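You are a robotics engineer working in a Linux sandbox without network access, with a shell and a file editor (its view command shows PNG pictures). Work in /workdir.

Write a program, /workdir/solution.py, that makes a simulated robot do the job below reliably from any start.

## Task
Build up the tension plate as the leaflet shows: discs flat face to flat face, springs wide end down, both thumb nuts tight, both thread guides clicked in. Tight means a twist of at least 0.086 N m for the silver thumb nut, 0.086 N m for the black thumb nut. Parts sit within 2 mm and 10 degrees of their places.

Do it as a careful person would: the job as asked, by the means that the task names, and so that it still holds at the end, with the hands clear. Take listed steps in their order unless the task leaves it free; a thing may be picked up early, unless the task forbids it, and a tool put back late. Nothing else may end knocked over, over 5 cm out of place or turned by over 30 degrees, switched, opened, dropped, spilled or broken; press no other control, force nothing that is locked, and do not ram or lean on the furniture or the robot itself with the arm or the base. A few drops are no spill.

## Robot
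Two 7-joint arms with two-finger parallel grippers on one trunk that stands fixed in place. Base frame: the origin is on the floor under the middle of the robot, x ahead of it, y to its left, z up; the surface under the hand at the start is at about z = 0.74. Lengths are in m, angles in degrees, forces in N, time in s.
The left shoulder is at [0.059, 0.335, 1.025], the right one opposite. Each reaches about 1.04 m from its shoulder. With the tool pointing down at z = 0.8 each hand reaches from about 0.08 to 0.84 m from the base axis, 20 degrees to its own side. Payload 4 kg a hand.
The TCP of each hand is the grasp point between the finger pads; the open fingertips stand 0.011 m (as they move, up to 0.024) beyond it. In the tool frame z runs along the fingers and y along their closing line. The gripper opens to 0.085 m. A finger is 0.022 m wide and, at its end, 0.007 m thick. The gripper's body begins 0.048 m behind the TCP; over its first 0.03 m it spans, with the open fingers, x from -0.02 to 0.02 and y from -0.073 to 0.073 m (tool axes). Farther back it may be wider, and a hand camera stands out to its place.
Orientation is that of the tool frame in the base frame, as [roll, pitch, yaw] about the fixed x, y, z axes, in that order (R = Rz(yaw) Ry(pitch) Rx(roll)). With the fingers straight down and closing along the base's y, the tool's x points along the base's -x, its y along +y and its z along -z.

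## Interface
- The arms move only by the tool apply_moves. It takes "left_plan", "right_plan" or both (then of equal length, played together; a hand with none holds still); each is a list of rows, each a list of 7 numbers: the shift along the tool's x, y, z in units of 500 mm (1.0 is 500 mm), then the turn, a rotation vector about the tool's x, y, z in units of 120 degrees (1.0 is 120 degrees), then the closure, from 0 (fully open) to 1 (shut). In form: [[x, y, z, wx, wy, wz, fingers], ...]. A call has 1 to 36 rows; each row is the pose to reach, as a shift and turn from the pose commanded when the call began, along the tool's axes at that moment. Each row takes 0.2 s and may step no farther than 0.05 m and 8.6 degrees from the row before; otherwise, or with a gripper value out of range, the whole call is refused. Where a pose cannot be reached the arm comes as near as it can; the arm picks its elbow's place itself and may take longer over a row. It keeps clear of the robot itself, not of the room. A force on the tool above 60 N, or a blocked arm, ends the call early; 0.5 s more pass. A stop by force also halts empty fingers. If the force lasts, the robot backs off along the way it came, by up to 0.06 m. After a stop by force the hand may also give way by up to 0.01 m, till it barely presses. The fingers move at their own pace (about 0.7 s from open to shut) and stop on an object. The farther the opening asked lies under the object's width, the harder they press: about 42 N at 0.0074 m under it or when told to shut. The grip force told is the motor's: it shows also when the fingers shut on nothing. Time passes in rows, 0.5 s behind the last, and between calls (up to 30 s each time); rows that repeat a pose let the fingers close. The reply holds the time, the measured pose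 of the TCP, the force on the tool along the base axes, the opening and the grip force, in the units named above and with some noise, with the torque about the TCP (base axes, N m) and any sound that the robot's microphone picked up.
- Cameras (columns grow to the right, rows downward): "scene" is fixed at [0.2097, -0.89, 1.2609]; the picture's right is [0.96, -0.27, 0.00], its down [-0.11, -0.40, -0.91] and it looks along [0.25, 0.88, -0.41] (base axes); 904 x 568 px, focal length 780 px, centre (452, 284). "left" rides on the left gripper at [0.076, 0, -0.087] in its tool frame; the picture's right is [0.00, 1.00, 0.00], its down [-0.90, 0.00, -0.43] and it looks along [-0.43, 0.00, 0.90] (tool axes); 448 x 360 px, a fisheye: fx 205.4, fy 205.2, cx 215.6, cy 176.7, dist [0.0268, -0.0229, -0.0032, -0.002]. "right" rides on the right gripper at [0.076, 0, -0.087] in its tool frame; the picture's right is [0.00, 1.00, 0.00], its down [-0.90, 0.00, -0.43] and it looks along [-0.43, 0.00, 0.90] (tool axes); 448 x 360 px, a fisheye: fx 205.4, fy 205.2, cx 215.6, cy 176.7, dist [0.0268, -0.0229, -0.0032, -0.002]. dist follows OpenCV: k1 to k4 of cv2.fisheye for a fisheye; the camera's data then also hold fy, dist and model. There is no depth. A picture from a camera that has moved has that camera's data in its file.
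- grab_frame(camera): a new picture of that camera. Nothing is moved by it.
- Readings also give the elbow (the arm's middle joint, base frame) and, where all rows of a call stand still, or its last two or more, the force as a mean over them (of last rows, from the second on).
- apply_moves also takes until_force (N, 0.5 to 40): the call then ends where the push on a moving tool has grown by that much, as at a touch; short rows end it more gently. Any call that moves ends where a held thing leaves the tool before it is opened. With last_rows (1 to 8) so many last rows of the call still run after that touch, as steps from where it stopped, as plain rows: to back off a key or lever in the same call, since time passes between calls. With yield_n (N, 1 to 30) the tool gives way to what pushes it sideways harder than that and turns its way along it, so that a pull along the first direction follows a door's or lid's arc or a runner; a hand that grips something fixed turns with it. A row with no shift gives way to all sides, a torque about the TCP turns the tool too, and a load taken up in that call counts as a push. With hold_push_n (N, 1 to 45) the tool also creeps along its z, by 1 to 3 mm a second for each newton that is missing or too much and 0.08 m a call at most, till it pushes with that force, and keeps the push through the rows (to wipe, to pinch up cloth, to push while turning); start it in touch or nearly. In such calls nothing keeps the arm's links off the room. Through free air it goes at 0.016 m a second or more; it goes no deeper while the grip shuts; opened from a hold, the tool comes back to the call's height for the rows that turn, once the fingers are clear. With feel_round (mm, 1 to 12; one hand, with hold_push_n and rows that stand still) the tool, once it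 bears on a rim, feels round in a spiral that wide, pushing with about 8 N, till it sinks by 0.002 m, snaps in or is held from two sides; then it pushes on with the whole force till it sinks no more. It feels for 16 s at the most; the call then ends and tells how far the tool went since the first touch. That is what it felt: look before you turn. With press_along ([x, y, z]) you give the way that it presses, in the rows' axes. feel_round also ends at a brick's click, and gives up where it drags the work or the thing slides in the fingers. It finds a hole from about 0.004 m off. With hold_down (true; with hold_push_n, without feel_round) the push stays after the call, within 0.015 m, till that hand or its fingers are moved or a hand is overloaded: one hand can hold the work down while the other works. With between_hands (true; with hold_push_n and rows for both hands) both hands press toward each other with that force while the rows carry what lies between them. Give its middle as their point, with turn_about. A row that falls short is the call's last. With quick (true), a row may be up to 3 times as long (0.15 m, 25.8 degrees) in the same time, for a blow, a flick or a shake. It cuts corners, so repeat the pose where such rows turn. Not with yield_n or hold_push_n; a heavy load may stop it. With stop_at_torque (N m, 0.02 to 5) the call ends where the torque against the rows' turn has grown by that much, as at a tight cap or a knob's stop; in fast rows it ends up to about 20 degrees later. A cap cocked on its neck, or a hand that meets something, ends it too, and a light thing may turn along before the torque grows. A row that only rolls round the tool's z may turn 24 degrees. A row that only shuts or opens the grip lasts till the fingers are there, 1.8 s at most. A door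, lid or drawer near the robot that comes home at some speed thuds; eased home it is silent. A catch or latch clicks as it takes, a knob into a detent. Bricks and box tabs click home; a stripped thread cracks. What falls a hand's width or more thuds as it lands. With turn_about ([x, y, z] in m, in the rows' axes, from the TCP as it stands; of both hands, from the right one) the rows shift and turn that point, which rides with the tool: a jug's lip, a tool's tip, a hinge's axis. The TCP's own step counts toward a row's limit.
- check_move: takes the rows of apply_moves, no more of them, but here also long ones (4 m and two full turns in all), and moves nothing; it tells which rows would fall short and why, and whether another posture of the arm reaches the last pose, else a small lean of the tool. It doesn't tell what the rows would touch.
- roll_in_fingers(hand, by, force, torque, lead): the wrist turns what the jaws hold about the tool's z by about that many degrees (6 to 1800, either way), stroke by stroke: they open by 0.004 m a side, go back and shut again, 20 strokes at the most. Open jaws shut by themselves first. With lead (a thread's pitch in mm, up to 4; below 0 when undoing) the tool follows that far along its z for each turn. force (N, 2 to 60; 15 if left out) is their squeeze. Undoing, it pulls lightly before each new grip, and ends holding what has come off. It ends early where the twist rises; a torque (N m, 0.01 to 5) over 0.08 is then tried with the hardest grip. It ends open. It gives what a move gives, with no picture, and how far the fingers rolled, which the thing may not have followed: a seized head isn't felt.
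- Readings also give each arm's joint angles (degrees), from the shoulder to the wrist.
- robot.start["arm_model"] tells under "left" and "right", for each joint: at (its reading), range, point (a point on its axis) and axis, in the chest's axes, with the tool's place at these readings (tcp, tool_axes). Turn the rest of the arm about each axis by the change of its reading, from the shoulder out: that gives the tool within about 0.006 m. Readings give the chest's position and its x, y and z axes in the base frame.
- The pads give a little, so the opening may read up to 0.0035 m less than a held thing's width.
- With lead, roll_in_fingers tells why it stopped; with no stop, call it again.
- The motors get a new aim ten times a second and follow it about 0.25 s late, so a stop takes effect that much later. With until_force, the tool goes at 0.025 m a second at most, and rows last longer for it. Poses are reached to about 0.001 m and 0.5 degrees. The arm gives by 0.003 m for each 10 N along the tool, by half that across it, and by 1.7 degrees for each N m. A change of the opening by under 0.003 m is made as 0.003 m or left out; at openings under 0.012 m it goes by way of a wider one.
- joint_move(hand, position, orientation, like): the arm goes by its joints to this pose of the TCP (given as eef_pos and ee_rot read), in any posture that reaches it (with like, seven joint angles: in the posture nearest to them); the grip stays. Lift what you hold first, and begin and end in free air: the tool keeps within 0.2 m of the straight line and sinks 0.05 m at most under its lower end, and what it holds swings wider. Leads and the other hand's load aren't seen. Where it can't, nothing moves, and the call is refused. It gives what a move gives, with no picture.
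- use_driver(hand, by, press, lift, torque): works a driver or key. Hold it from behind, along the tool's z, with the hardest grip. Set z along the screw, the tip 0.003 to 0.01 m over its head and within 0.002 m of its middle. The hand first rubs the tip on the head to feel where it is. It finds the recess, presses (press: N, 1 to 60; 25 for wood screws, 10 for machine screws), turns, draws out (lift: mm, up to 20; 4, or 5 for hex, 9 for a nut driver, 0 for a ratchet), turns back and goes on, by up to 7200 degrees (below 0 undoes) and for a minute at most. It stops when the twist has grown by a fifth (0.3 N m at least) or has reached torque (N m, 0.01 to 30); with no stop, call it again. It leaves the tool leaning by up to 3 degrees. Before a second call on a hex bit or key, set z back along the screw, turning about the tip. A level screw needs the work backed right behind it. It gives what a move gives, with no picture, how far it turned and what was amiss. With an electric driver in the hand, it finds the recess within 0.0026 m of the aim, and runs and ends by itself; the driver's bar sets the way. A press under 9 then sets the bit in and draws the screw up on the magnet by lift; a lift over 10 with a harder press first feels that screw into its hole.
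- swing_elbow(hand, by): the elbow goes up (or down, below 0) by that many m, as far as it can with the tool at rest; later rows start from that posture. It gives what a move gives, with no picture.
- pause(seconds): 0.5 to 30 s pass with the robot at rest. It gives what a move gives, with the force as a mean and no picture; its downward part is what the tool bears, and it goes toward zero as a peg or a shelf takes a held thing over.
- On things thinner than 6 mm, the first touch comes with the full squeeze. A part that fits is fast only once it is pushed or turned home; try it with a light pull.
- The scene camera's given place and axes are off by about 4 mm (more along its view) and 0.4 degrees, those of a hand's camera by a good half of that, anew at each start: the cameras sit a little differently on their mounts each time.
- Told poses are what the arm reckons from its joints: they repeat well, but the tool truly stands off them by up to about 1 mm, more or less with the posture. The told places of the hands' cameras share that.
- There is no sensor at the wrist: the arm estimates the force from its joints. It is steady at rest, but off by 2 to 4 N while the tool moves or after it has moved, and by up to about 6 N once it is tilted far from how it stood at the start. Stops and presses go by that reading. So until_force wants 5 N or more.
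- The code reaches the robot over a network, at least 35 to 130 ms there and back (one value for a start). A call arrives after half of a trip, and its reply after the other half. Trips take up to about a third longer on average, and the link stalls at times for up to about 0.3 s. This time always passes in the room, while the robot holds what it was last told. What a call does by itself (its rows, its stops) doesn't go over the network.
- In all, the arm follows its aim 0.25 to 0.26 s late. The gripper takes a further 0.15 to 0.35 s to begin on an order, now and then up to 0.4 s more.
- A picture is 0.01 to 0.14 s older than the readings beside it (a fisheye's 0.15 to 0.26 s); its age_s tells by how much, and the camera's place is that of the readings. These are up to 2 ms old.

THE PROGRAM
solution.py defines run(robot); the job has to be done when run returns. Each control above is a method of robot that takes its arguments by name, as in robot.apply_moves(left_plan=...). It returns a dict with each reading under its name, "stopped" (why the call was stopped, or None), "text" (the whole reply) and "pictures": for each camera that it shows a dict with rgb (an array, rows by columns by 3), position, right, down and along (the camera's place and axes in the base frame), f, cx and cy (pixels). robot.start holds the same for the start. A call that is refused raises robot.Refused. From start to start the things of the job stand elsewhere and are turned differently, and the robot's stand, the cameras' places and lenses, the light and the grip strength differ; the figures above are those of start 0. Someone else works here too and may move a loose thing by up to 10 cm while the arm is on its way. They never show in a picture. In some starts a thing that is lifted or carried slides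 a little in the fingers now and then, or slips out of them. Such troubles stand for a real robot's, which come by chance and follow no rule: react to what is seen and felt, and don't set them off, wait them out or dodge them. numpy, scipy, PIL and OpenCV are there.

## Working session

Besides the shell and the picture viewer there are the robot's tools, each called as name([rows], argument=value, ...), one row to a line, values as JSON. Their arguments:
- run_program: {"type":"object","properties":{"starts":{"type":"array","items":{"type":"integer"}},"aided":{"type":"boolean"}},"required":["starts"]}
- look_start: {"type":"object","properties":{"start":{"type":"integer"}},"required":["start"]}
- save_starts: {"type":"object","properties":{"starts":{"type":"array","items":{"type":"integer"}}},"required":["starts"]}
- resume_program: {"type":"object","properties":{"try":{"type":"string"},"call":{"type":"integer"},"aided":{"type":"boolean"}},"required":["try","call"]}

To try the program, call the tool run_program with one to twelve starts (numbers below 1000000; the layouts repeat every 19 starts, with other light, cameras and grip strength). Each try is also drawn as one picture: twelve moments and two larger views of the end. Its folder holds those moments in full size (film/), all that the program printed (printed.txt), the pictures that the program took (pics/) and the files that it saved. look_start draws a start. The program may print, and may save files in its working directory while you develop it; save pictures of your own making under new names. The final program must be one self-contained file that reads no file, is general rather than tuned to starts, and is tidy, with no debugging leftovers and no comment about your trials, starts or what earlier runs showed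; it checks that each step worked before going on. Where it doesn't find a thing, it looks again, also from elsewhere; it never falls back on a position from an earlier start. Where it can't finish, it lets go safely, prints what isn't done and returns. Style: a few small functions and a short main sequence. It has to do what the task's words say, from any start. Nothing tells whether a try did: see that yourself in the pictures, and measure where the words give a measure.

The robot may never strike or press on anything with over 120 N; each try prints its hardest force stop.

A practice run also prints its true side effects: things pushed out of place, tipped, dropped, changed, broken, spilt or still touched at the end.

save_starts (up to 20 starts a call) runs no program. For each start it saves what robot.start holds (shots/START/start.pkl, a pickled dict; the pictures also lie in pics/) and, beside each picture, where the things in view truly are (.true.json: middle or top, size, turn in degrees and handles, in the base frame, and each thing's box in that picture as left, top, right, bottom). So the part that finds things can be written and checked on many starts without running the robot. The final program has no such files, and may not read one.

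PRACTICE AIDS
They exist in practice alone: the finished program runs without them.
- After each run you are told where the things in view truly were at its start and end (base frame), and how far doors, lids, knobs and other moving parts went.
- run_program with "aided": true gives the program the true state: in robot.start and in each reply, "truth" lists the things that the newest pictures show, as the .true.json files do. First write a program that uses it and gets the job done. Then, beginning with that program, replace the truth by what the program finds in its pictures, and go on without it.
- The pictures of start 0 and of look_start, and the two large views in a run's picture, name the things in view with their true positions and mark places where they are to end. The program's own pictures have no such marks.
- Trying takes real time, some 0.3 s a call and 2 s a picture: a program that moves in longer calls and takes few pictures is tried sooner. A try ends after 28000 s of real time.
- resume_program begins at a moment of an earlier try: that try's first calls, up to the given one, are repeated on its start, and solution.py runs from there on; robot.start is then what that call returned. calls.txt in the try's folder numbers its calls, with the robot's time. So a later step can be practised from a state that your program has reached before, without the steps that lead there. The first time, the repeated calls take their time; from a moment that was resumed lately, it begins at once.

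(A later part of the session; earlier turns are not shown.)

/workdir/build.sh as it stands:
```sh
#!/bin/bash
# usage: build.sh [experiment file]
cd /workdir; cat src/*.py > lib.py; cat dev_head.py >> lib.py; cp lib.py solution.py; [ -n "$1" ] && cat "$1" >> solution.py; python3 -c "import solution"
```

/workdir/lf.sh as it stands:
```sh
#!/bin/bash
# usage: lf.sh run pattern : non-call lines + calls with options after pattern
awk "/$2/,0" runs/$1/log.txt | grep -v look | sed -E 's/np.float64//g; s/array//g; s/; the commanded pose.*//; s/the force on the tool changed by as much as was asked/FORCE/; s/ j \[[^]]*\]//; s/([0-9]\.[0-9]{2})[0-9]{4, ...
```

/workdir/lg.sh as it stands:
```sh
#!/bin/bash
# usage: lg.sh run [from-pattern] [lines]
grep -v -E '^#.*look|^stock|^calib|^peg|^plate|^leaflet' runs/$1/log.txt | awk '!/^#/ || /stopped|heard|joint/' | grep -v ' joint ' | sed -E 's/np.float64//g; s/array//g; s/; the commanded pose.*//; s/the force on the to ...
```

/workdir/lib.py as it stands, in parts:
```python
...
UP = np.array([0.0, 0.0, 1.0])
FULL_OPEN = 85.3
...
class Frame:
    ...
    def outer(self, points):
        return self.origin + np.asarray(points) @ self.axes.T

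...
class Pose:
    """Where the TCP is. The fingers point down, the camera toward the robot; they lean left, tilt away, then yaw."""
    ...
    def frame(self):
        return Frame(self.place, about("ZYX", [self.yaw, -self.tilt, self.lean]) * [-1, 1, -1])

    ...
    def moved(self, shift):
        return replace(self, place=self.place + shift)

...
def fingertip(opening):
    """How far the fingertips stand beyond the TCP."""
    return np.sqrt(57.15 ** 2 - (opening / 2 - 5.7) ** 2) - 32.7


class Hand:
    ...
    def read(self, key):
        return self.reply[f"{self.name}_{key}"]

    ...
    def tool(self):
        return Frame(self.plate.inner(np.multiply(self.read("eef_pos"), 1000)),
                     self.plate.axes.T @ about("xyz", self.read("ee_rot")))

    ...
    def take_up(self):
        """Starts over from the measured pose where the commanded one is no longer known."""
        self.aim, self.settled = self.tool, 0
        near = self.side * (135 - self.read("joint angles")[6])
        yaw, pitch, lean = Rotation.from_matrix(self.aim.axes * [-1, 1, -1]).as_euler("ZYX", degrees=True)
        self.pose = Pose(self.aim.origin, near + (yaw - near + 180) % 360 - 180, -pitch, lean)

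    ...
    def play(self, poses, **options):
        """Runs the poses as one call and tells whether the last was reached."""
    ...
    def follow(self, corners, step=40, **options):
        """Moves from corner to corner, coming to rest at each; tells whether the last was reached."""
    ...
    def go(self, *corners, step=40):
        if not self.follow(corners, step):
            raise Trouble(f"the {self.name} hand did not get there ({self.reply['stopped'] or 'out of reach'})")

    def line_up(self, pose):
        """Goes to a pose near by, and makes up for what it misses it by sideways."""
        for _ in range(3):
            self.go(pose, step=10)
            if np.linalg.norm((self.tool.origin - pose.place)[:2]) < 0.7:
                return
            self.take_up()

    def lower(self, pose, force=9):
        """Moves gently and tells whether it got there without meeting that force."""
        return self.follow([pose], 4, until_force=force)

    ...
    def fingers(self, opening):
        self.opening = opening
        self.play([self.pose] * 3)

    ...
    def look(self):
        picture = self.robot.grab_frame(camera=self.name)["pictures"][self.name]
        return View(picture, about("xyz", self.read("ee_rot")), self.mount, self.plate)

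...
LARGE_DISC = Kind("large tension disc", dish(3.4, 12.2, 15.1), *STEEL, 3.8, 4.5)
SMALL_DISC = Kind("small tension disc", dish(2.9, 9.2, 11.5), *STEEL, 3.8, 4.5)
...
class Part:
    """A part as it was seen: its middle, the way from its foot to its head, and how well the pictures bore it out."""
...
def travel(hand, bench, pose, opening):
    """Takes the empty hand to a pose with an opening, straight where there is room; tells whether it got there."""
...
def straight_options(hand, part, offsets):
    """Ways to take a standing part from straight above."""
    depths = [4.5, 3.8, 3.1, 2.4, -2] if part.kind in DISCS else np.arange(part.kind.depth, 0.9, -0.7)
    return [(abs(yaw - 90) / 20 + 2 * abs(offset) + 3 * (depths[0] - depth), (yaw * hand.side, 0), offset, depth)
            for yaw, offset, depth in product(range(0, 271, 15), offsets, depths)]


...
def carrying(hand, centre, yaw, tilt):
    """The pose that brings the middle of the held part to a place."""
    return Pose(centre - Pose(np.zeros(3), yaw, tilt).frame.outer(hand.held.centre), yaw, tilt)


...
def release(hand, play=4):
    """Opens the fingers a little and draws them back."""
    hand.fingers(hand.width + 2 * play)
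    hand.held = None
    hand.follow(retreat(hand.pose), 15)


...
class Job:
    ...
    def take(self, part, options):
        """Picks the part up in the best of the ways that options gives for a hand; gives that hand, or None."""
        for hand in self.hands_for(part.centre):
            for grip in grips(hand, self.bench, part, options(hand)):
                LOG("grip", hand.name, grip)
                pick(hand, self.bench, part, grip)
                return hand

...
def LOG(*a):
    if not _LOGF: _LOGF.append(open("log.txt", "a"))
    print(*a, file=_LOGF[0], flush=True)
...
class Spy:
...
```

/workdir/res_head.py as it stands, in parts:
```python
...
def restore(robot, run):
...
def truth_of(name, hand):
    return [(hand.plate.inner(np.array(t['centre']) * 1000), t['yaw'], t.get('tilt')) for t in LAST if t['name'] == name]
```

```bash
cd /workdir && cat exp23.py && grep -E '^#(38[6-9]|39[0-3]) ' runs/023_start1/log.txt | cut -c1-220 && echo && grep -E '^#(59[5-9]|60[0-3]) ' runs/023_start7/log.txt | cut -c1-420; ls runs | tail -12; ./lf.sh 022_start39 '#1 ' 170 | head -40
```

```text
import re as _re, glob as _glob
def restore(robot, run):
    job = Job(robot); L = open(f'/workdir/runs/{run}/log.txt').read().split('\n')
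    for h in job.hands:
        x = [l for l in L if l.startswith('calib ' + h.name)][-1]; a = _re.findall(r'\[([^\]]*)\]', x)
        o = np.array(a[1].split(), float); h.mount = np.array(a[0].split(), float)
        h.plate = Frame.flat(o[0], o[1], float(x.split(']')[-1].split()[0]), o[2]); h.take_up()
    b, l = _pk.load(open(_glob.glob(f'/workdir/runs/{run}/k*_bench.pkl')[0], 'rb'))['info']
    job.bench = Bench([Frame(*x) for x in b], Frame(l[0], l[1] @ LEAFLET_LEAN.T))
    return job
def truth_of(name, hand):
    return [(hand.plate.inner(np.array(t['centre']) * 1000), t['yaw'], t.get('tilt')) for t in LAST if t['name'] == name]
def run(robot):
    robot = Spy(robot); job = restore(robot, '021_start39'); B = job.bench
    for h in job.hands: h.opening = h.width
    for kind, hand, g in ((SMALL_DISC, job.hands[1], np.array([-170., -50, 2])), (LARGE_DISC, job.hands[0], np.array([-120., -30, 2]))):
        for rep in range(2):
          for f, sq in product((6, 14, 25), (1, 2.5, 4, 30)):
            pose = Pose(g * [1, 1, 0] + UP * fingertip(kind.width + 6), 90 * hand.side)
            travel(hand, B, pose.moved(UP * 25), kind.width + 6); hand.look()
            T = min(truth_of(kind.name, hand), key=lambda t: np.linalg.norm(t[0] - g)); g = T[0]
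            pose = Pose(g * [1, 1, 0] + UP * fingertip(kind.width + 6), 90 * hand.side)
            hand.line_up(pose.moved(UP * 5)); hand.lower(pose.moved(UP * -6), 6)
            hand.play([hand.pose] * 3, hold_push_n=f); hand.opening = max(kind.width - sq, 0); hand.play([hand.pose] * 6, hold_push_n=f)
            w, gf, tz = hand.width, hand.read('grip_force'), hand.tool.origin[2] - fingertip(hand.width)
            z = hand.pose; hand.follow([z.moved(UP * 12)], 4); hand.follow([z.moved(UP * 12 + [40, 0, 0]), z.moved(UP * 12)]); hand.look()
            T2 = min(truth_of(kind.name, hand), key=lambda t: np.linalg.norm(t[0] - g))
            LOG("RESULT", kind.name[:5], f, sq, f"w {w:.1f} gf {gf} tz {tz:.1f} -> w {hand.width:.1f} z {T2[0][2]:.0f} tilt {T[2]} {T2[2]}")
            if T2[0][2] > 5: hand.lower(z)
            hand.fingers(kind.width + 8)
#386 t=696.4 apply r n=7  [0.4821, -0.1671, 0.8806] [179.8, -0.1, 89.9] F [1.3, -0.7, 0.1] w 0.0853 0.0 j [35, 30, 21, 100, -13, 51, 81] 
#387 t=699.8 apply r n=11  [0.4175, -0.1372, 0.8014] [179.8, -0.1, 89.9] F [-0.7, -0.9, 0.2] w 0.0445 0.0 j [40, 34, 17, 114, -17, 34, 78] 
#388 t=701.0 apply r n=3  [0.4176, -0.1372, 0.8015] [179.8, -0.1, 89.9] F [-0.7, -1.0, 0.2] w 0.0445 0.0 j [40, 34, 17, 114, -17, 34, 78] 
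#389 t=703.8 apply r n=11 {'until_force': 9} [0.418, -0.1372, 0.7764] [179.8, -0.1, 89.9] F [1.7, 0.7, 0.2] w 0.0445 0.0 j [39, 37, 15, 114, -18, 30, 79] 
#390 t=705.3 apply r n=7 {'until_force': 6} [0.4179, -0.137, 0.7721] [179.9, 0.0, 89.9] F [0.9, -0.2, 0.3] w 0.0445 0.1 j [38, 38, 14, 114, -18, 30, 79] stopped in row 4 (right hand): the force on the tool changed by as 
#391 t=706.5 apply r n=3 {'hold_push_n': 14} [0.4189, -0.1368, 0.7715] [179.9, -0.1, 89.9] F [-1.3, -2.4, 15.3] w 0.0455 3.2 j [38, 38, 14, 114, -18, 30, 79] 
#392 t=709.3 apply r n=6 {'hold_push_n': 14} [0.4199, -0.1363, 0.7735] [179.8, -0.1, 90.0] F [0.8, -3.3, 14.0] w 0.0296 10.0 j [38, 38, 14, 114, -18, 30, 79] 
#393 t=710.6 apply r n=8  [0.4167, -0.1381, 0.7908] [179.9, -0.1, 90.0] F [1.2, 0.1, -0.3] w 0.0252 0.0 j [39, 35, 15, 114, -17, 32, 78] stopped in row 5 (right hand): the held thing left the tool; the commanded pose is 

#595 t=1064.2 apply l n=5  [0.5117, 0.0982, 0.7951] [-179.9, 0.0, -69.7] F [-2.2, -0.2, 1.3] w 0.0369 0.0 j [36, 44, 15, 93, -14, 45, 55] 
#596 t=1067.0 apply l n=11 {'until_force': 9} [0.5118, 0.0985, 0.7703] [-179.9, 0.0, -69.7] F [0.0, -1.7, 1.4] w 0.0369 0.0 j [36, 46, 15, 94, -16, 42, 56] 
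#597 t=1068.7 apply l n=7 {'until_force': 6} [0.5113, 0.0986, 0.763] [-179.9, 0.0, -69.7] F [-0.6, -2.8, 1.7] w 0.0369 0.1 j [36, 47, 14, 94, -16, 41, 56] stopped in row 6 (left hand): the force on the tool changed by as much as was asked; the commanded pose now lies on the row's line, as far along as the tool got
#598 t=1069.9 apply l n=3 {'hold_push_n': 14} [0.5116, 0.0987, 0.7629] [-180.0, -0.1, -69.7] F [-4.1, -0.7, 14.3] w 0.0377 1.9 j [36, 47, 14, 94, -16, 41, 56] 
#599 t=1072.4 apply l n=6 {'hold_push_n': 14} [0.5131, 0.0982, 0.7641] [-179.8, -0.3, -69.6] F [-0.8, 0.5, 13.5] w 0.0229 15.2 j [36, 47, 14, 94, -16, 41, 56] 
#600 t=1074.6 apply l n=8  [0.5093, 0.0987, 0.7871] [179.9, 0.3, -70.1] F [1.4, -1.5, -0.4] w 0.0229 14.7 j [36, 44, 15, 93, -15, 44, 55] 
#601 check_move {} every row is in reach
#602 t=1079.7 apply l n=24  [0.4308, -0.0628, 0.7897] [179.9, 30.2, -90.0] F [0.8, -2.1, 0.7] w 0.0192 0.0 j [62, 66, 17, 52, 2, 88, 38] heard: thud | stopped in row 23 (left hand): the held thing left the tool; the commanded pose is now the measured one
#603 t=1085.0 apply l n=24  [0.3369, 0.3283, 0.982] [-179.7, 0.0, -149.1] F [0.4, -2.6, 0.8] w 0.0192 0.0 j [9, 0, 9, 119, 0, 60, 149] 
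019_start34
019_start35
020_start39
020_start40
020_start45
020_start54
021_start39
022_start39
023_start1
023_start2
023_start6
023_start7
#4 t=350.0 apply l n=7 {'until_force': 6} [0.3096, 0.0001, 0.7634] [179.9, -0.3, -90.0] F [1.1, -2.3, -0.3] w 0.0289 0.3 stopped in row 4 (left hand): FORCE
#5 t=351.2 apply l n=3 {'hold_push_n': 6} [0.3095, -0.0, 0.7633] [179.9, -0.2, -90.0] F [-0.1, -1.2, 6.4] w 0.0289 0.2 
#6 t=353.3 apply l n=6 {'hold_push_n': 6} [0.3095, -0.0005, 0.7644] [180.0, -0.3, -89.9] F [1.0, -0.6, 5.5] w 0.022 4.2 
RESULT small 6 1 w 22.0 gf 4.2 tz 0.6 -> w 22.7 z 2 tilt 180 180
#14 t=364.2 apply l n=7 {'until_force': 6} [0.3085, 0.002, 0.7637] [-179.9, 0.3, -90.0] F [0.7, -2.6, 0.2] w 0.0279 0.6 stopped in row 4 (left hand): FORCE
#15 t=365.4 apply l n=3 {'hold_push_n': 6} [0.3087, 0.002, 0.7635] [180.0, 0.2, -90.0] F [0.0, -1.1, 7.0] w 0.0279 0.2 
#16 t=367.5 apply l n=6 {'hold_push_n': 6} [0.3087, 0.0016, 0.7639] [180.0, 0.0, -90.1] F [-0.4, -2.2, 6.6] w 0.0216 3.3 
RESULT small 6 2.5 w 21.6 gf 3.3 tz 0.0 -> w 21.6 z 14 tilt 180 180
#20 t=374.3 apply l n=8 {'until_force': 9} [0.3094, 0.0014, 0.7639] [180.0, 0.0, -90.0] F [0.7, -2.3, -0.1] w 0.0216 2.9 
#26 t=383.5 apply l n=7 {'until_force': 6} [0.3102, 0.0012, 0.7636] [180.0, 0.1, -90.0] F [1.3, -3.2, -0.4] w 0.0283 0.0 stopped in row 4 (left hand): FORCE
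#27 t=384.7 apply l n=3 {'hold_push_n': 6} [0.3102, 0.0012, 0.7636] [180.0, 0.0, -90.0] F [0.4, -2.0, 5.7] w 0.0283 0.1 
#28 t=386.9 apply l n=6 {'hold_push_n': 6} [0.3106, 0.0005, 0.7639] [180.0, 0.0, -90.0] F [0.3, -1.4, 6.3] w 0.0216 7.3 
RESULT small 6 4 w 21.6 gf 7.3 tz 0.0 -> w 21.6 z 13 tilt 180 180
#32 t=393.7 apply l n=8 {'until_force': 9} [0.3104, 0.0005, 0.764] [180.0, 0.0, -90.0] F [2.4, -2.7, 3.9] w 0.0216 7.4 
#40 t=406.4 apply l n=7 {'until_force': 6} [0.3103, 0.0013, 0.7636] [180.0, 0.0, -90.0] F [2.3, -4.6, 1.3] w 0.0279 0.0 stopped in row 4 (left hand): FORCE
#41 t=407.6 apply l n=3 {'hold_push_n': 6} [0.3105, 0.0013, 0.7635] [180.0, 0.0, -90.1] F [1.5, -3.2, 7.6] w 0.0279 0.0 
#42 t=409.9 apply l n=6 {'hold_push_n': 6} [0.3108, 0.0008, 0.764] [180.0, 0.0, -90.0] F [1.1, -3.1, 7.3] w 0.0216 25.5 
RESULT small 6 30 w 21.6 gf 25.5 tz 0.1 -> w 0.0 z 2 tilt 180 180
#50 t=421.4 apply l n=7 {'until_force': 6} [0.3049, 0.0006, 0.7634] [179.9, 0.0, -90.1] F [0.4, -1.4, 0.2] w 0.0279 0.1 stopped in row 4 (left hand): FORCE
#51 t=422.6 apply l n=3 {'hold_push_n': 14} [0.3051, 0.0006, 0.7633] [179.9, -0.1, -90.0] F [-0.4, 1.2, 15.2] w 0.0283 0.7 
#52 t=425.0 apply l n=6 {'hold_push_n': 14} [0.3057, 0.0001, 0.764] [179.9, 0.1, -90.0] F [0.3, -2.0, -0.9] w 0.0216 0.7 stopped in row 6 (left hand): the held thing left
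RESULT small 14 1 w 21.6 gf 0.7 tz 0.1 -> w 21.6 z 14 tilt 180 180
#56 t=431.8 apply l n=8 {'until_force': 9} [0.3054, 0.0002, 0.7641] [-180.0, 0.0, -89.9] F [1.1, -2.2, -1.2] w 0.0216 0.3 
#62 t=441.7 apply l n=7 {'until_force': 6} [0.3062, 0.0006, 0.7637] [-180.0, 0.0, -89.9] F [0.9, -2.9, -0.7] w 0.0276 0.0 stopped in row 5 (left hand): FORCE
#63 t=443.5 apply l n=3 {'hold_push_n': 14} [0.3071, 0.0008, 0.7633] [179.7, 0.0, -89.9] F [-0.7, 0.2, 15.2] w 0.0293 1.1 
#64 t=445.6 apply l n=6 {'hold_push_n': 14} [0.3087, 0.0005, 0.7639] [-179.9, -0.1, -89.8] F [2.1, 0.4, 13.1] w 0.0216 5.3 
RESULT small 14 2.5 w 21.6 gf 5.3 tz 0.0 -> w 21.6 z 14 tilt 180 180
#68 t=452.4 apply l n=8 {'until_force': 9} [0.3084, 0.0006, 0.7647] [-179.9, -0.1, -89.8] F [1.6, -2.5, 0.4] w 0.0216 3.1 
#74 t=462.2 apply l n=7 {'until_force': 6} [0.3089, 0.0002, 0.7637] [180.0, 0.0, -90.3] F [2.6, -2.3, 1.4] w 0.0283 0.0 stopped in row 4 (left hand): FORCE
#75 t=463.4 apply l n=3 {'hold_push_n': 14} [0.3091, 0.0002, 0.7635] [180.0, 0.0, -90.3] F [0.9, 0.4, 14.3] w 0.0289 0.9 
#76 t=465.5 apply l n=6 {'hold_push_n': 14} [0.3093, -0.0005, 0.7638] [180.0, -0.1, -90.2] F [0.7, 0.6, 15.5] w 0.0216 6.9 
RESULT small 14 4 w 21.6 gf 6.9 tz -0.1 -> w 21.6 z 15 tilt 180 180
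#80 t=472.3 apply l n=8 {'until_force': 9} [0.3089, -0.0002, 0.7641] [-179.9, 0.0, -89.9] F [1.9, -0.7, -0.1] w 0.0216 6.1 
#86 t=481.8 apply l n=7 {'until_force': 6} [0.3088, 0.0004, 0.7636] [179.8, -0.1, -89.9] F [1.1, -4.6, 1.8] w 0.0279 0.0 stopped in row 4 (left hand): FORCE
#87 t=482.9 apply l n=3 {'hold_push_n': 14} [0.309, 0.0004, 0.7634] [179.9, -0.1, -89.9] F [-0.5, -2.2, 14.5] w 0.0289 0.9 
#88 t=485.5 apply l n=6 {'hold_push_n': 14} [0.3091, -0.0001, 0.7639] [180.0, 0.0, -89.9] F [-0.4, -1.4, 14.1] w 0.0216 25.0 
RESULT small 14 30 w 21.6 gf 25.0 tz 0.0 -> w 21.6 z 14 tilt 180 180
#92 t=492.3 apply l n=8 {'until_force': 9} [0.3094, 0.0002, 0.764] [180.0, 0.0, -89.9] F [0.7, -3.3, 1.6] w 0.0216 25.3 
#98 t=501.8 apply l n=7 {'until_force': 6} [0.3082, -0.0, 0.7637] [180.0, 0.0, -89.9] F [0.0, -4.6, 1.1] w 0.0276 0.1 stopped in row 4 (left hand): FORCE
#99 t=502.9 apply l n=3 {'hold_push_n': 25} [0.3087, -0.0, 0.7635] [179.8, 0.0, -89.9] F [-2.8, 0.4, 24.8] w 0.0293 3.4 
```

```bash
cd /workdir && grep RESULT runs/022_start39/log.txt | cut -c8-80 | awk '{print}' | column -c 200; for s in 2 6; do echo "--- $s"; ./lg.sh 023_start$s | awk '/DROPPED/{f=1} f' | grep -v -E '^post|FORCE' | cut -c1-170 | head -24; done
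```

```text
--- 2
DROPPED large tension disc at [ -33.02 -156.06 140. ]
TROUBLE dropped on purpose
inspect large tension disc [ -17.5 -157.67 12.05] 0.50 -> [ -17.23 -157.58 12.05] [ 0. 0. -1.] 0.64
grip right ([ -17.23, -157.58, 35.97]), yaw=-105, tilt=0, lean=0.0), width=(30.2), opening=(44.10), way=([ 0., -0., 1.]), pinched=True)
width 29.1 30.2
#390 t=689.2 apply r n=8 [0.4626, -0.1576, 0.7893] [179.9, -0.2, 75.0] F [-0.4, -0.7, 1.0] w 0.0256 0.1 stopped in row 5 (right hand): the held thing left the tool
TROUBLE the right hand did not get there (stopped in row 5 (right hand): the held thing left the tool
inspect large tension disc [ -17.28 -157.78 12.05] 0.60 -> [ -17.38 -157.88 12.05] [ 0. 0. -1.] 0.61
grip right ([ -17.38, -157.88, 35.97]), yaw=-105, tilt=0, lean=0.0), width=(30.2), opening=(44.10), way=([ 0., -0., 1.]), pinched=True)
width 29.1 30.2
#463 t=804.0 apply r n=8 [0.4625, -0.158, 0.7896] [-179.8, -0.2, 74.9] F [-1.0, -1.2, 1.4] w 0.0252 0.1 stopped in row 5 (right hand): the held thing left the tool
TROUBLE the right hand did not get there (stopped in row 5 (right hand): the held thing left the tool
inspect large tension disc [ -16.28 -157.67 12.05] 0.58 -> [ -16.25 -157.77 12.05] [ 0. 0. -1.] 0.61
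grip right ([ -16.25, -157.77, 35.97]), yaw=-105, tilt=0, lean=0.0), width=(30.2), opening=(44.10), way=([ 0., -0., 1.]), pinched=True)
width 29.1 30.2
#537 t=925.0 apply r n=8 [0.4638, -0.1576, 0.7886] [-179.9, -0.1, 75.2] F [-1.8, -1.6, 0.9] w 0.026 0.0 stopped in row 5 (right hand): the held thing left the tool
TROUBLE the right hand did not get there (stopped in row 5 (right hand): the held thing left the tool
inspect large tension disc [ -16.03 -158.17 12.05] 0.52 -> [ -15.8 -157.78 12.05] [ 0. 0. -1.] 0.62
grip right ([ -15.8 , -157.78, 35.97]), yaw=-105, tilt=0, lean=0.0), width=(30.2), opening=(44.10), way=([ 0., -0., 1.]), pinched=True)
width 28.8 30.2
#610 t=1043.7 apply r n=8 [0.4653, -0.1577, 0.7896] [179.9, -0.2, 74.7] F [-2.3, -0.8, 1.1] w 0.0256 0.1 stopped in row 5 (right hand): the held thing left the tool
TROUBLE the right hand did not get there (stopped in row 5 (right hand): the held thing left the tool
inspect large tension disc [ -15.67 -158. 12.05] 0.54 -> [ -15.73 -158. 12.05] [ 0. 0. -1.] 0.61
grip right ([ -15.73, -158. , 35.97]), yaw=-105, tilt=0, lean=0.0), width=(30.2), opening=(44.10), way=([ 0., -0., 1.]), pinched=True)
--- 6
DROPPED large tension disc at [ -56.48 -169.18 140. ]
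TROUBLE dropped on purpose
inspect large tension disc [ -73.39 -184.02 12.05] 0.74 -> [ -73.17 -183.96 12.05] [ 0. 0. -1.] 0.74
grip right ([ -73.17, -183.96, 35.97]), yaw=-90, tilt=0, lean=0.0), width=(30.2), opening=(44.19), way=([ 0., -0., 1.]), pinched=True)
width 29.2 30.2
#392 t=724.9 apply r n=8 [0.5063, -0.1833, 0.7835] [179.9, -0.1, 89.9] F [-1.4, 0.2, -0.3] w 0.0245 0.0 stopped in row 4 (right hand): the held thing left the tool
TROUBLE the right hand did not get there (stopped in row 4 (right hand): the held thing left the tool
inspect large tension disc [ -72.2 -183.83 12.05] 0.68 -> [ -71.93 -183.68 12.05] [ 0. 0. -1.] 0.80
grip right ([ -71.93, -183.68, 35.97]), yaw=-90, tilt=0, lean=0.0), width=(30.2), opening=(44.19), way=([ 0., -0., 1.]), pinched=True)
width 29.2 30.2
#466 t=849.8 apply r n=8 [0.5072, -0.1835, 0.7898] [179.9, 0.0, 89.8] F [-1.0, 0.1, 0.0] w 0.0252 0.1 stopped in row 5 (right hand): the held thing left the tool
TROUBLE the right hand did not get there (stopped in row 5 (right hand): the held thing left the tool
inspect large tension disc [ -70.78 -184.03 12.05] 0.76 -> [ -70.78 -183.69 12.05] [ 0. 0. -1.] 0.80
grip right ([ -70.78, -183.69, 35.97]), yaw=-90, tilt=0, lean=0.0), width=(30.2), opening=(44.19), way=([ 0., -0., 1.]), pinched=True)
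width 29.2 30.2
#540 t=973.3 apply r n=8 [0.5079, -0.1837, 0.7888] [-180.0, -0.1, 89.8] F [-1.5, 0.8, 0.0] w 0.0248 0.0 stopped in row 5 (right hand): the held thing left the tool
TROUBLE the right hand did not get there (stopped in row 5 (right hand): the held thing left the tool
inspect large tension disc [ -71.22 -183.39 12.05] 0.73 -> [ -70.83 -183.17 12.05] [ 0. 0. -1.] 0.78
grip right ([ -70.83, -183.17, 35.97]), yaw=-90, tilt=0, lean=0.0), width=(30.2), opening=(44.19), way=([ 0., -0., 1.]), pinched=True)
width 28.40 30.2
TROUBLE the right hand did not get there (out of reach)
inspect large tension disc [-100.3 -0.28 2.05] 0.73 -> [-100.02 -0.12 2.05] [ 0. 0. -1.] 0.69
grip right ([-100.02, -0.12, 25.97]), yaw=-90, tilt=0, lean=0.0), width=(30.2), opening=(44.19), way=([ 0., -0., 1.]), pinched=True)
width 28.40 30.2bash: column: command not found
```

```bash
cd /workdir && grep RESULT runs/022_start39/log.txt | grep large | cut -c8-80 | paste - - ; grep -B3 'out of reach)' runs/023_start6/log.txt | cut -c1-400 | head -12; grep -B3 -A1 'out of reach)' runs/023_start7/log.txt | cut -c1-300 | head -8
```

```text
large 6 1 w 28.9 gf 0.0 tz -0.3 -> w 28.9 z 2 tilt 180 180	large 6 2.5 w 28.3 gf 0.3 tz 0.1 -> w 28.3 z 15 tilt 180 180
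large 6 4 w 28.3 gf 4.7 tz -0.1 -> w 28.3 z 13 tilt 180 180	large 6 30 w 27.9 gf 25.4 tz 0.1 -> w 27.9 z 14 tilt 180 180
large 14 1 w 28.9 gf 1.3 tz -0.3 -> w 28.3 z 2 tilt 180 180	large 14 2.5 w 28.3 gf 4.1 tz -0.2 -> w 28.3 z 14 tilt 180 180
large 14 4 w 28.3 gf 5.5 tz 0.1 -> w 28.3 z 15 tilt 180 180	large 14 30 w 27.9 gf 26.7 tz -0.1 -> w 27.9 z 14 tilt 180 180
large 25 1 w 28.3 gf 2.9 tz -0.1 -> w 28.3 z 14 tilt 180 180	large 25 2.5 w 29.6 gf 6.6 tz -0.1 -> w 28.3 z 13 tilt 180 180
large 25 4 w 28.9 gf 8.3 tz -0.2 -> w 28.3 z 14 tilt 180 180	large 25 30 w 28.3 gf 25.7 tz -0.2 -> w 27.9 z 14 tilt 180 180
large 6 1 w 28.3 gf 2.5 tz -0.1 -> w 28.3 z 14 tilt 180 180	large 6 2.5 w 28.3 gf 6.8 tz -0.1 -> w 28.3 z 12 tilt 180 180
large 6 4 w 28.3 gf 5.5 tz -0.2 -> w 28.3 z 13 tilt 180 180	large 6 30 w 28.3 gf 27.0 tz -0.1 -> w 27.9 z 13 tilt 180 180
large 14 1 w 28.3 gf 5.3 tz -0.3 -> w 28.3 z 14 tilt 180 180	large 14 2.5 w 28.9 gf 1.4 tz -0.2 -> w 28.3 z 15 tilt 180 180
large 14 4 w 28.3 gf 4.6 tz -0.1 -> w 28.3 z 14 tilt 180 180	large 14 30 w 27.9 gf 27.1 tz -0.0 -> w 27.9 z 15 tilt 180 180
large 25 1 w 28.3 gf 3.3 tz -0.1 -> w 28.3 z 14 tilt 180 180	large 25 2.5 w 28.9 gf 4.3 tz -0.4 -> w 28.3 z 13 tilt 180 180
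large 25 4 w 28.9 gf 8.9 tz -0.4 -> w 28.3 z 14 tilt 180 180	large 25 30 w 27.9 gf 27.1 tz -0.0 -> w 27.9 z 13 tilt 180 180
#613 t=1096.9 apply r n=6 {'hold_push_n': 14} [0.5112, -0.1825, 0.7737] [179.9, 0.0, 89.9] F [-4.5, -0.6, 13.7] w 0.0284 7.7 j [25, 43, 11, 101, -12, 38, 83] 
width 28.400000000000002 30.2
#614 t=1099.1 apply r n=8  [0.5075, -0.1832, 0.7937] [179.9, 0.0, 89.9] F [-0.1, 1.3, -1.0] w 0.0284 7.4 j [26, 40, 12, 101, -12, 40, 82] 
TROUBLE the right hand did not get there (out of reach)
--
#689 t=1226.0 apply r n=6 {'hold_push_n': 14} [0.4815, 0.0014, 0.7637] [-180.0, -0.2, 89.8] F [-4.3, -1.4, 13.9] w 0.0284 8.0 j [46, 50, 13, 88, -15, 45, 63] 
width 28.400000000000002 30.2
#690 t=1228.3 apply r n=8  [0.4792, -0.0006, 0.7829] [-179.9, -0.1, 90.3] F [-1.3, 1.8, -1.3] w 0.0284 6.9 j [46, 47, 14, 88, -14, 47, 63] 
TROUBLE the right hand did not get there (out of reach)
--
#765 t=1352.7 apply r n=6 {'hold_push_n': 14} [0.481, 0.0006, 0.7636] [179.9, -0.1, 90.0] F [-4.8, 1.5, 14.1] w 0.0284 7.0 j [45, 49, 11, 88, -12, 44, 62] 
width 28.400000000000002 30.2
#599 t=1072.4 apply l n=6 {'hold_push_n': 14} [0.5131, 0.0982, 0.7641] [-179.8, -0.3, -69.6] F [-0.8, 0.5, 13.5] w 0.0229 15.2 j [36, 47, 14, 94, -16, 41, 56] 
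width 22.9 23.0
#600 t=1074.6 apply l n=8  [0.5093, 0.0987, 0.7871] [179.9, 0.3, -70.1] F [1.4, -1.5, -0.4] w 0.0229 14.7 j [36, 44, 15, 93, -15, 44, 55] 
TROUBLE the left hand did not get there (out of reach)
#601 check_move {} every row is in reach
```

```bash
cd /workdir && cat res_head.py > exp24.py && cat >> exp24.py <<'EOF'
def run(robot):
    robot = Spy(robot); job = restore(robot, '023_start1'); B = job.bench
    for h in job.hands: h.opening = h.width
    R, L = job.hands
    for kind, hand, g in ((LARGE_DISC, R, np.array([-61.8, -186.6, 12])), (SMALL_DISC, L, None)):
        if g is None:
            travel(L, B, Pose(np.array([-64., 311, 100]), 90), FULL_OPEN); L.look()
            c = min(truth_of(kind.name, L), key=lambda t: t[0][2])[0]
            part = Part(kind, c + UP * 0.5, -UP, 1)
            job.take(part, lambda hand: straight_options(hand, part, (0,)))
            g = B.floors[3].frame.outer([10, 30, 12.5])
            p = carrying(L, g, 90, 0); L.go(p.moved(UP * 30)); L.lower(p, 6); release(L)
        for rep in range(2):
          for f, sq, relax in ((6, 4, 0), (6, 6, 0), (6, 30, 0), (8, 5, 4), (14, 4, 4), (14, 6, 6), (14, 30, 0), (10, 7, 0)):
            pose = Pose(g * [1, 1, 0] + UP * (10 + fingertip(kind.width + 6)), 90 * hand.side)
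            travel(hand, B, pose.moved(UP * 25), kind.width + 14); hand.look()
            T = min(truth_of(kind.name, hand), key=lambda t: np.linalg.norm(t[0] - g)); g = T[0]
            pose = Pose(g * [1, 1, 0] + UP * (10 + fingertip(kind.width + 6)), 90 * hand.side)
            hand.line_up(pose.moved(UP * 5)); hand.lower(pose.moved(UP * -8), 6)
            hand.play([hand.pose] * 3, hold_push_n=f); hand.opening = max(kind.width - sq, 0); hand.play([hand.pose] * 6, hold_push_n=f)
            w0 = hand.width
            if relax: hand.play([hand.pose] * 4, hold_push_n=relax)
            w, gf, tz = hand.width, hand.read('grip_force'), hand.tool.origin[2] - fingertip(hand.width)
            z = hand.pose; hand.follow([z.moved(UP * 12)], 4); hand.take_up(); hand.follow([z.moved(UP * 80), z.moved(UP * 80 + [-80, 0, 0]), z.moved(UP * 80), z.moved(UP * 12)]); hand.look()
            T2 = min(truth_of(kind.name, hand), key=lambda t: np.linalg.norm(t[0] - g))
            LOG("RESULT", kind.name[:5], f, sq, relax, f"w {w0:.1f} {w:.1f} gf {gf} tz {tz:.1f} -> w {hand.width:.1f} z {T2[0][2]:.0f} tilt {T[2]} {T2[2]}")
            if T2[0][2] > 15: hand.lower(z)
            hand.fingers(kind.width + 8)
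EOF
./build.sh exp24.py
```

```text
(no output)
```

resume_program(try="023_start1", call=388, aided=true)

```text
start 1: the program ran to its end; ended at 1374 s after 381 calls; force stops 0; side effects: none; picture: runs/024_start1/film.png
truly, at the start (base frame, m): white felt washer middle [0.405, 0.416, 0.762], turned 101.0 degrees; small tension disc middle [0.416, 0.361, 0.759], turned 101.0 degrees; small tension disc middle [0.426, 0.306, 0.762], turned 101.0 degrees; small spring seat middle [0.436, 0.251, 0.762], turned 101.0 degrees; small beehive spring middle [0.33, 0.265, 0.747], turned -5.0 degrees; blue spacer barrel middle [0.384, 0.065, 0.745], turned 41.0 degrees; red felt washer middle [0.42, -0.11, 0.762], turned 92.0 degrees; large tension disc middle [0.422, -0.166, 0.759], turned 92.0 degrees; large tension disc middle [0.424, -0.222, 0.762], turned 92.0 degrees; large spring seat middle [0.426, -0.278, 0.762], turned 92.0 degrees; large beehive spring middle [0.599, -0.317, 0.749], turned -44.0 degrees; silver thumb nut middle [0.323, 0.054, 0.748], turned 60.0 degrees; thread guide middle [0.361, 0.132, 0.747], turned 104.0 degrees; black thumb nut middle [0.355, -0.211, 0.748], turned 108.0 degrees; thread guide middle [0.319, -0.069, 0.747], turned 7.0 degrees; leaflet middle [0.62, 0.048, 0.887], turned -86.0 degrees
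truly, at the end (base frame, m): white felt washer middle [0.48, 0.083, 0.776], turned 102.0 degrees; small tension disc middle [0.374, 0.371, 0.742], turned 101.0 degrees; small tension disc middle [0.428, 0.305, 0.762], turned 91.0 degrees; small spring seat middle [0.438, 0.25, 0.762], turned 101.0 degrees; small beehive spring middle [0.33, 0.265, 0.747], turned -5.0 degrees; blue spacer barrel middle [0.479, 0.017, 0.779], turned 40.0 degrees; red felt washer middle [0.48, 0.017, 0.786], turned 91.0 degrees; large tension disc middle [0.44, -0.14, 0.752], turned -18.0 degrees; large tension disc middle [0.425, -0.222, 0.762], turned 92.0 degrees; large spring seat middle [0.426, -0.278, 0.762], turned 92.0 degrees; large beehive spring middle [0.599, -0.317, 0.749], turned -44.0 degrees; silver thumb nut middle [0.323, 0.054, 0.748], turned 60.0 degrees; thread guide middle [0.48, 0.132, 0.779], turned 88.0 degrees; black thumb nut middle [0.355, -0.211, 0.748], turned 108.0 degrees; thread guide middle [0.48, -0.032, 0.779], turned -89.0 degrees; peg board middle [0.452, 0.338, 0.752], turned -79.0 degrees
```

```bash
cd /workdir && d=$(ls -d runs/024*); grep RESULT $d/log.txt | cut -c8-80 | paste - - ; grep -A8 Traceback $d/log.txt | tail -5
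```

```text
large 6 4 0 w 29.1 29.1 gf 9.5 tz 10.0 -> w 24.7 z 12 tilt 180 180	large 6 6 0 w 26.5 26.5 gf 7.0 tz 11.3 -> w 23.9 z 12 tilt 180 180
large 6 30 0 w 0.0 0.0 gf 16.3 tz 14.0 -> w 0.0 z 12 tilt 180 180	large 8 5 4 w 28.3 28.3 gf 9.4 tz 9.8 -> w 24.4 z 12 tilt 180 180
large 14 4 4 w 28.3 28.3 gf 4.5 tz 9.9 -> w 26.0 z 12 tilt 180 180	large 14 6 6 w 28.3 28.1 gf 10.5 tz 10.0 -> w 23.7 z 12 tilt 180 180
large 14 30 0 w 27.6 27.6 gf 25.5 tz 10.5 -> w 0.0 z 12 tilt 180 180	large 10 7 0 w 28.1 28.1 gf 14.1 tz 9.8 -> w 22.9 z 12 tilt 180 180
large 6 4 0 w 28.1 28.1 gf 5.6 tz 10.0 -> w 25.5 z 12 tilt 180 180	large 6 6 0 w 27.6 27.6 gf 11.2 tz 10.7 -> w 23.7 z 12 tilt 180 180
large 6 30 0 w 24.4 24.4 gf 23.7 tz 13.0 -> w 0.0 z 12 tilt 180 180	large 8 5 4 w 28.1 28.1 gf 9.4 tz 9.8 -> w 23.9 z 12 tilt 180 180
large 14 4 4 w 28.3 28.3 gf 6.3 tz 9.8 -> w 25.5 z 12 tilt 180 180	large 14 6 6 w 28.1 28.1 gf 11.7 tz 10.3 -> w 23.7 z 12 tilt 180 180
large 14 30 0 w 27.6 27.6 gf 24.5 tz 10.4 -> w 0.0 z 12 tilt 180 180	large 10 7 0 w 28.1 28.1 gf 15.0 tz 10.2 -> w 22.4 z 12 tilt 180 180
small 6 4 0 w 22.1 22.1 gf 9.6 tz 10.3 -> w 17.9 z 12 tilt 180 180	small 6 6 0 w 20.0 20.0 gf 9.1 tz 11.4 -> w 16.1 z 12 tilt 180 180
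small 6 30 0 w 0.0 0.0 gf 15.7 tz 14.3 -> w 0.0 z 12 tilt 180 180	small 8 5 4 w 22.1 22.1 gf 10.4 tz 10.2 -> w 22.1 z 25 tilt 180 180
small 14 4 4 w 21.6 21.6 gf 7.2 tz 10.2 -> w 21.6 z 24 tilt 180 179	small 14 6 6 w 21.6 21.6 gf 12.5 tz 10.0 -> w 21.6 z 24 tilt 180 180
small 14 30 0 w 21.6 21.6 gf 25.3 tz 9.9 -> w 10.9 z 22 tilt 180 0	small 10 7 0 w 22.4 22.4 gf 18.8 tz 10.1 -> w 22.4 z 34 tilt 0 1
small 6 4 0 w 22.4 22.4 gf 9.6 tz 10.2 -> w 22.4 z 34 tilt 0 0	small 6 6 0 w 22.4 22.4 gf 14.8 tz 10.2 -> w 22.4 z 35 tilt 0 1
small 6 30 0 w 22.1 22.1 gf 25.8 tz 10.2 -> w 22.1 z 34 tilt 0 1	small 8 5 4 w 22.1 22.1 gf 12.1 tz 10.1 -> w 22.1 z 34 tilt 0 0
small 14 4 4 w 22.1 22.1 gf 9.5 tz 10.3 -> w 22.1 z 35 tilt 0 1	small 14 6 6 w 22.1 22.1 gf 16.4 tz 10.3 -> w 22.1 z 35 tilt 0 1
small 14 30 0 w 21.6 21.6 gf 25.7 tz 10.2 -> w 21.6 z 35 tilt 0 1	small 10 7 0 w 21.6 21.6 gf 15.8 tz 10.1 -> w 21.6 z 34 tilt 0 1
```

```bash
cd /workdir && awk '/RESULT large 8 5 4/{c++} c==1' runs/024_start1/log.txt | head -26 | sed -E 's/ j \[[^]]*\]//' | cut -c1-175; grep -h '^width' runs/019_start2[0246]/log.txt | awk '$3>30 && $3<31 || $3==23.0' | tr '\n' ' '
```

```text
RESULT large 8 5 4 w 28.3 28.3 gf 9.4 tz 9.8 -> w 24.4 z 12 tilt 180 180
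#41 t=766.8 apply r n=3  [0.4195, -0.1349, 0.7858] [179.7, -0.3, 90.2] F [-0.8, 0.1, -0.4] w 0.0385 0.0 
#42 t=768.6 apply r n=5  [0.4192, -0.136, 0.7983] [179.9, 0.2, 90.2] F [1.2, -0.6, 0.1] w 0.0445 0.0 
#43 look right
#44 t=770.7 apply r n=7  [0.4204, -0.136, 0.7778] [179.9, 0.2, 90.2] F [-0.3, 0.6, 0.0] w 0.0445 0.1 
#45 t=772.3 apply r n=8 {'until_force': 6} [0.4208, -0.1358, 0.7721] [179.9, 0.2, 90.2] F [0.0, -0.9, 0.2] w 0.0445 0.0 stopped in row 5 (right hand): the force on the tool ch
#46 t=773.5 apply r n=3 {'hold_push_n': 14} [0.4208, -0.1359, 0.7718] [179.9, 0.1, 90.2] F [-1.2, -3.4, 14.6] w 0.0452 2.1 
#47 t=776.1 apply r n=6 {'hold_push_n': 14} [0.4202, -0.1354, 0.7738] [179.9, -0.1, 90.2] F [-1.9, -1.3, 13.2] w 0.0283 5.3 
#48 t=777.5 apply r n=4 {'hold_push_n': 4} [0.4201, -0.1354, 0.7738] [179.9, -0.1, 90.2] F [0.0, 0.3, 3.9] w 0.0283 4.5 
#49 t=778.7 apply r n=8  [0.4204, -0.1364, 0.7816] [179.9, -0.1, 90.2] F [-1.3, -0.3, -1.0] w 0.026 0.1 stopped in row 5 (right hand): the held thing left the tool; the comman
#50 t=782.7 apply r n=17  [0.42, -0.1353, 0.7854] [179.9, 0.0, 90.2] F [0.0, -1.9, -0.6] w 0.026 0.1 
#51 look right
RESULT large 14 4 4 w 28.3 28.3 gf 4.5 tz 9.9 -> w 26.0 z 12 tilt 180 180
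#52 t=784.4 apply r n=3  [0.42, -0.1353, 0.7855] [179.9, -0.1, 90.2] F [0.0, -1.9, -0.6] w 0.038 0.0 
#53 t=786.4 apply r n=5  [0.4197, -0.1359, 0.7985] [179.9, -0.1, 90.2] F [0.4, -1.5, 0.4] w 0.0439 0.2 
#54 look right
#55 t=788.6 apply r n=7  [0.4201, -0.1372, 0.7784] [179.9, -0.1, 90.2] F [1.8, -0.2, 0.8] w 0.0439 0.0 
#56 t=790.3 apply r n=8 {'until_force': 6} [0.4199, -0.1369, 0.7719] [179.9, 0.0, 90.2] F [-0.4, -1.0, 1.5] w 0.0439 0.3 stopped in row 5 (right hand): the force on the tool c
#57 t=791.5 apply r n=3 {'hold_push_n': 14} [0.4204, -0.1369, 0.7717] [-179.9, -0.1, 90.2] F [-2.6, -2.5, 14.0] w 0.0452 2.5 
#58 t=794.5 apply r n=6 {'hold_push_n': 14} [0.4222, -0.1365, 0.7738] [179.7, 0.0, 90.1] F [0.6, -2.5, 13.9] w 0.0283 10.0 
#59 t=795.9 apply r n=4 {'hold_push_n': 6} [0.4221, -0.1365, 0.7739] [179.5, 0.0, 90.1] F [2.0, -1.3, 5.1] w 0.0281 10.5 
#60 t=797.4 apply r n=8  [0.4201, -0.1369, 0.7824] [179.8, 0.0, 90.1] F [0.6, -0.6, -1.2] w 0.0237 0.1 stopped in row 6 (right hand): the held thing left the tool; the command
#61 t=801.3 apply r n=17  [0.422, -0.1369, 0.7862] [179.6, -0.1, 90.1] F [0.2, -0.4, -1.1] w 0.0237 0.1 
#62 look right
RESULT large 14 6 6 w 28.3 28.1 gf 10.5 tz 10.0 -> w 23.7 z 12 tilt 180 180
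#63 t=802.6 apply r n=3  [0.4221, -0.1368, 0.7863] [179.6, -0.1, 90.1] F [0.2, -0.4, -1.2] w 0.0385 0.0 
width 28.400000000000002 30.2 width 22.8 23.0 width 22.8 23.0 width 28.7 30.2 width 28.400000000000002 30.2 width 22.0 23.0 width 22.0 23.0 width 28.400000000000002 30.2 width 29.1 30.2 width 22.1 23.0 width 22.1 23.0 width 29.1 30.2 width 29.1 30.2 width 22.1 23.0 width 22.1 23.0 width 29.1 30.2 
```

```bash
cd /workdir && cat res_head.py > exp24.py && cat >> exp24.py <<'EOF'
def run(robot):
    robot = Spy(robot); job = restore(robot, '023_start1'); B = job.bench
    for h in job.hands: h.opening = h.width
    R, L = job.hands
    kind, hand, g = LARGE_DISC, R, np.array([-61.8, -186.6, 12])
    for f, sq, yaw, tilt, off, lean in ((25, 3, 90, 0, 0, 0), (40, 3, 90, 0, 0, 0), (40, 6, 90, 0, 0, 0), (14, 4, 75, 0, 0, 0), (14, 4, 82, 0, 0, 0), (14, 4, 98, 0, 0, 0), (14, 4, 105, 0, 0, 0),
                                  (14, 4, 90, 3, 8, 0), (14, 4, 90, 3, -8, 0), (14, 4, 90, 10, 10, 0), (14, 4, 90, 10, -10, 0), (25, 4, 90, 25, 10, 0), (25, 4, 90, 25, -10, 0), (14, 4, 90, 0, 9, 0), (14, 4, 90, 0, -9, 0),
                                  (14, 2, 90, 0, 0, 0), (25, 4, 90, 0, 0, 1), (25, 4, 90, 0, 0, -1)):
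            pose = Pose(g * [1, 1, 0] + UP * (10 + fingertip(kind.width + 6)), 90 * hand.side)
            travel(hand, B, pose.moved(UP * 25), kind.width + 6); hand.look()
            T = min(truth_of(kind.name, hand), key=lambda t: np.linalg.norm(t[0] - g)); g = T[0]
            axes = Pose(None, yaw * hand.side, tilt, lean).frame.axes
            pose = Pose(g * [1, 1, 0] + UP * 10 - axes @ [off, 0, fingertip(kind.width)], yaw * hand.side, tilt, lean)
            hand.line_up(pose.moved(UP * 12)); hand.lower(pose.moved(UP * -8), 6)
            o = dict(press_along=list(-UP @ hand.aim.axes)) if 0 else {}
            hand.play([hand.pose] * 3, hold_push_n=f); hand.opening = max(kind.width - sq, 0); hand.play([hand.pose] * 6, hold_push_n=f)
            w, gf, tz = hand.width, hand.read('grip_force'), hand.tool.outer([off, 0, fingertip(hand.width)])[2]
            z = hand.pose; hand.follow([z.moved(UP * 20)], 2); hand.take_up(); hand.look()
            T2 = min(truth_of(kind.name, hand), key=lambda t: np.linalg.norm(t[0] - g))
            LOG("RESULT", f, sq, yaw, tilt, off, lean, f"w {w:.1f} gf {gf} tz {tz:.1f} -> w {hand.width:.1f} z {T2[0][2]:.0f} tilt {T2[2]} {T2[1]:.0f}")
            if T2[0][2] > 14: hand.lower(z)
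            hand.fingers(kind.width + 6)
EOF
./build.sh exp24.py
```

```text
(no output)
```

resume_program(try="023_start1", call=388, aided=true)

```text
start 1: the program ran to its end; ended at 962 s after 162 calls; force stops 0; side effects: none; picture: runs/025_start1/film.png
truly, at the start (base frame, m): white felt washer middle [0.405, 0.416, 0.762], turned 101.0 degrees; small tension disc middle [0.416, 0.361, 0.759], turned 101.0 degrees; small tension disc middle [0.426, 0.306, 0.762], turned 101.0 degrees; small spring seat middle [0.436, 0.251, 0.762], turned 101.0 degrees; small beehive spring middle [0.33, 0.265, 0.747], turned -5.0 degrees; blue spacer barrel middle [0.384, 0.065, 0.745], turned 41.0 degrees; red felt washer middle [0.42, -0.11, 0.762], turned 92.0 degrees; large tension disc middle [0.422, -0.166, 0.759], turned 92.0 degrees; large tension disc middle [0.424, -0.222, 0.762], turned 92.0 degrees; large spring seat middle [0.426, -0.278, 0.762], turned 92.0 degrees; large beehive spring middle [0.599, -0.317, 0.749], turned -44.0 degrees; silver thumb nut middle [0.323, 0.054, 0.748], turned 60.0 degrees; thread guide middle [0.361, 0.132, 0.747], turned 104.0 degrees; black thumb nut middle [0.355, -0.211, 0.748], turned 108.0 degrees; thread guide middle [0.319, -0.069, 0.747], turned 7.0 degrees; leaflet middle [0.62, 0.048, 0.887], turned -86.0 degrees
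truly, at the end (base frame, m): white felt washer middle [0.48, 0.083, 0.776], turned 102.0 degrees; small tension disc middle [0.415, 0.361, 0.759], turned 101.0 degrees; small tension disc middle [0.426, 0.306, 0.762], turned 101.0 degrees; small spring seat middle [0.436, 0.251, 0.762], turned 101.0 degrees; small beehive spring middle [0.33, 0.265, 0.747], turned -5.0 degrees; blue spacer barrel middle [0.479, 0.017, 0.779], turned 40.0 degrees; red felt washer middle [0.48, 0.017, 0.786], turned 91.0 degrees; large tension disc middle [0.421, -0.142, 0.752], turned -14.0 degrees; large tension disc middle [0.425, -0.223, 0.762], turned 91.0 degrees; large spring seat middle [0.426, -0.279, 0.762], turned 91.0 degrees; large beehive spring middle [0.599, -0.317, 0.749], turned -44.0 degrees; silver thumb nut middle [0.323, 0.054, 0.748], turned 60.0 degrees; thread guide middle [0.48, 0.132, 0.779], turned 88.0 degrees; black thumb nut middle [0.355, -0.211, 0.748], turned 108.0 degrees; thread guide middle [0.48, -0.032, 0.779], turned -89.0 degrees; peg board middle [0.454, -0.194, 0.752], turned -89.0 degrees
```

```bash
cd /workdir && d=$(ls -d runs/025*); grep RESULT $d/log.txt | cut -c8-90 | paste - - ; grep -A8 Traceback $d/log.txt | tail -5
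```

```text
25 3 90 0 0 0 w 29.6 gf 9.4 tz 9.7 -> w 26.8 z 12 tilt 180 -7	40 3 90 0 0 0 w 29.6 gf 7.9 tz 9.7 -> w 36.9 z 12 tilt 180 -7
40 6 90 0 0 0 w 29.6 gf 15.6 tz 9.8 -> w 24.4 z 12 tilt 180 -8	14 4 75 0 0 0 w 28.9 gf 9.2 tz 9.7 -> w 25.2 z 12 tilt 180 -5
14 4 82 0 0 0 w 28.9 gf 8.9 tz 9.7 -> w 25.2 z 12 tilt 180 -7	14 4 98 0 0 0 w 29.6 gf 9.3 tz 9.8 -> w 25.5 z 12 tilt 180 -8
14 4 105 0 0 0 w 29.6 gf 9.8 tz 9.9 -> w 25.2 z 12 tilt 180 -7	14 4 90 3 8 0 w 29.1 gf 9.3 tz 10.0 -> w 25.5 z 12 tilt 180 -7
14 4 90 3 -8 0 w 27.6 gf 4.5 tz 10.6 -> w 25.5 z 12 tilt 180 -7	14 4 90 10 10 0 w 28.9 gf 8.8 tz 9.9 -> w 24.7 z 12 tilt 180 -8
14 4 90 10 -10 0 w 27.6 gf 3.9 tz 13.2 -> w 26.0 z 12 tilt 180 -8	25 4 90 25 10 0 w 28.9 gf 7.4 tz 10.3 -> w 35.9 z 12 tilt 180 -7
25 4 90 25 -10 0 w 27.3 gf 4.6 tz 18.1 -> w 25.5 z 12 tilt 180 -7	14 4 90 0 9 0 w 29.1 gf 8.8 tz 9.7 -> w 25.2 z 12 tilt 180 -10
14 4 90 0 -9 0 w 28.9 gf 8.2 tz 10.0 -> w 25.2 z 12 tilt 180 -11	14 2 90 0 0 0 w 29.1 gf 5.1 tz 9.8 -> w 26.8 z 12 tilt 180 -11
25 4 90 0 0 1 w 28.9 gf 7.3 tz 9.9 -> w 25.5 z 12 tilt 180 -12	25 4 90 0 0 -1 w 28.1 gf 4.8 tz 10.5 -> w 25.5 z 12 tilt 180 -14
```

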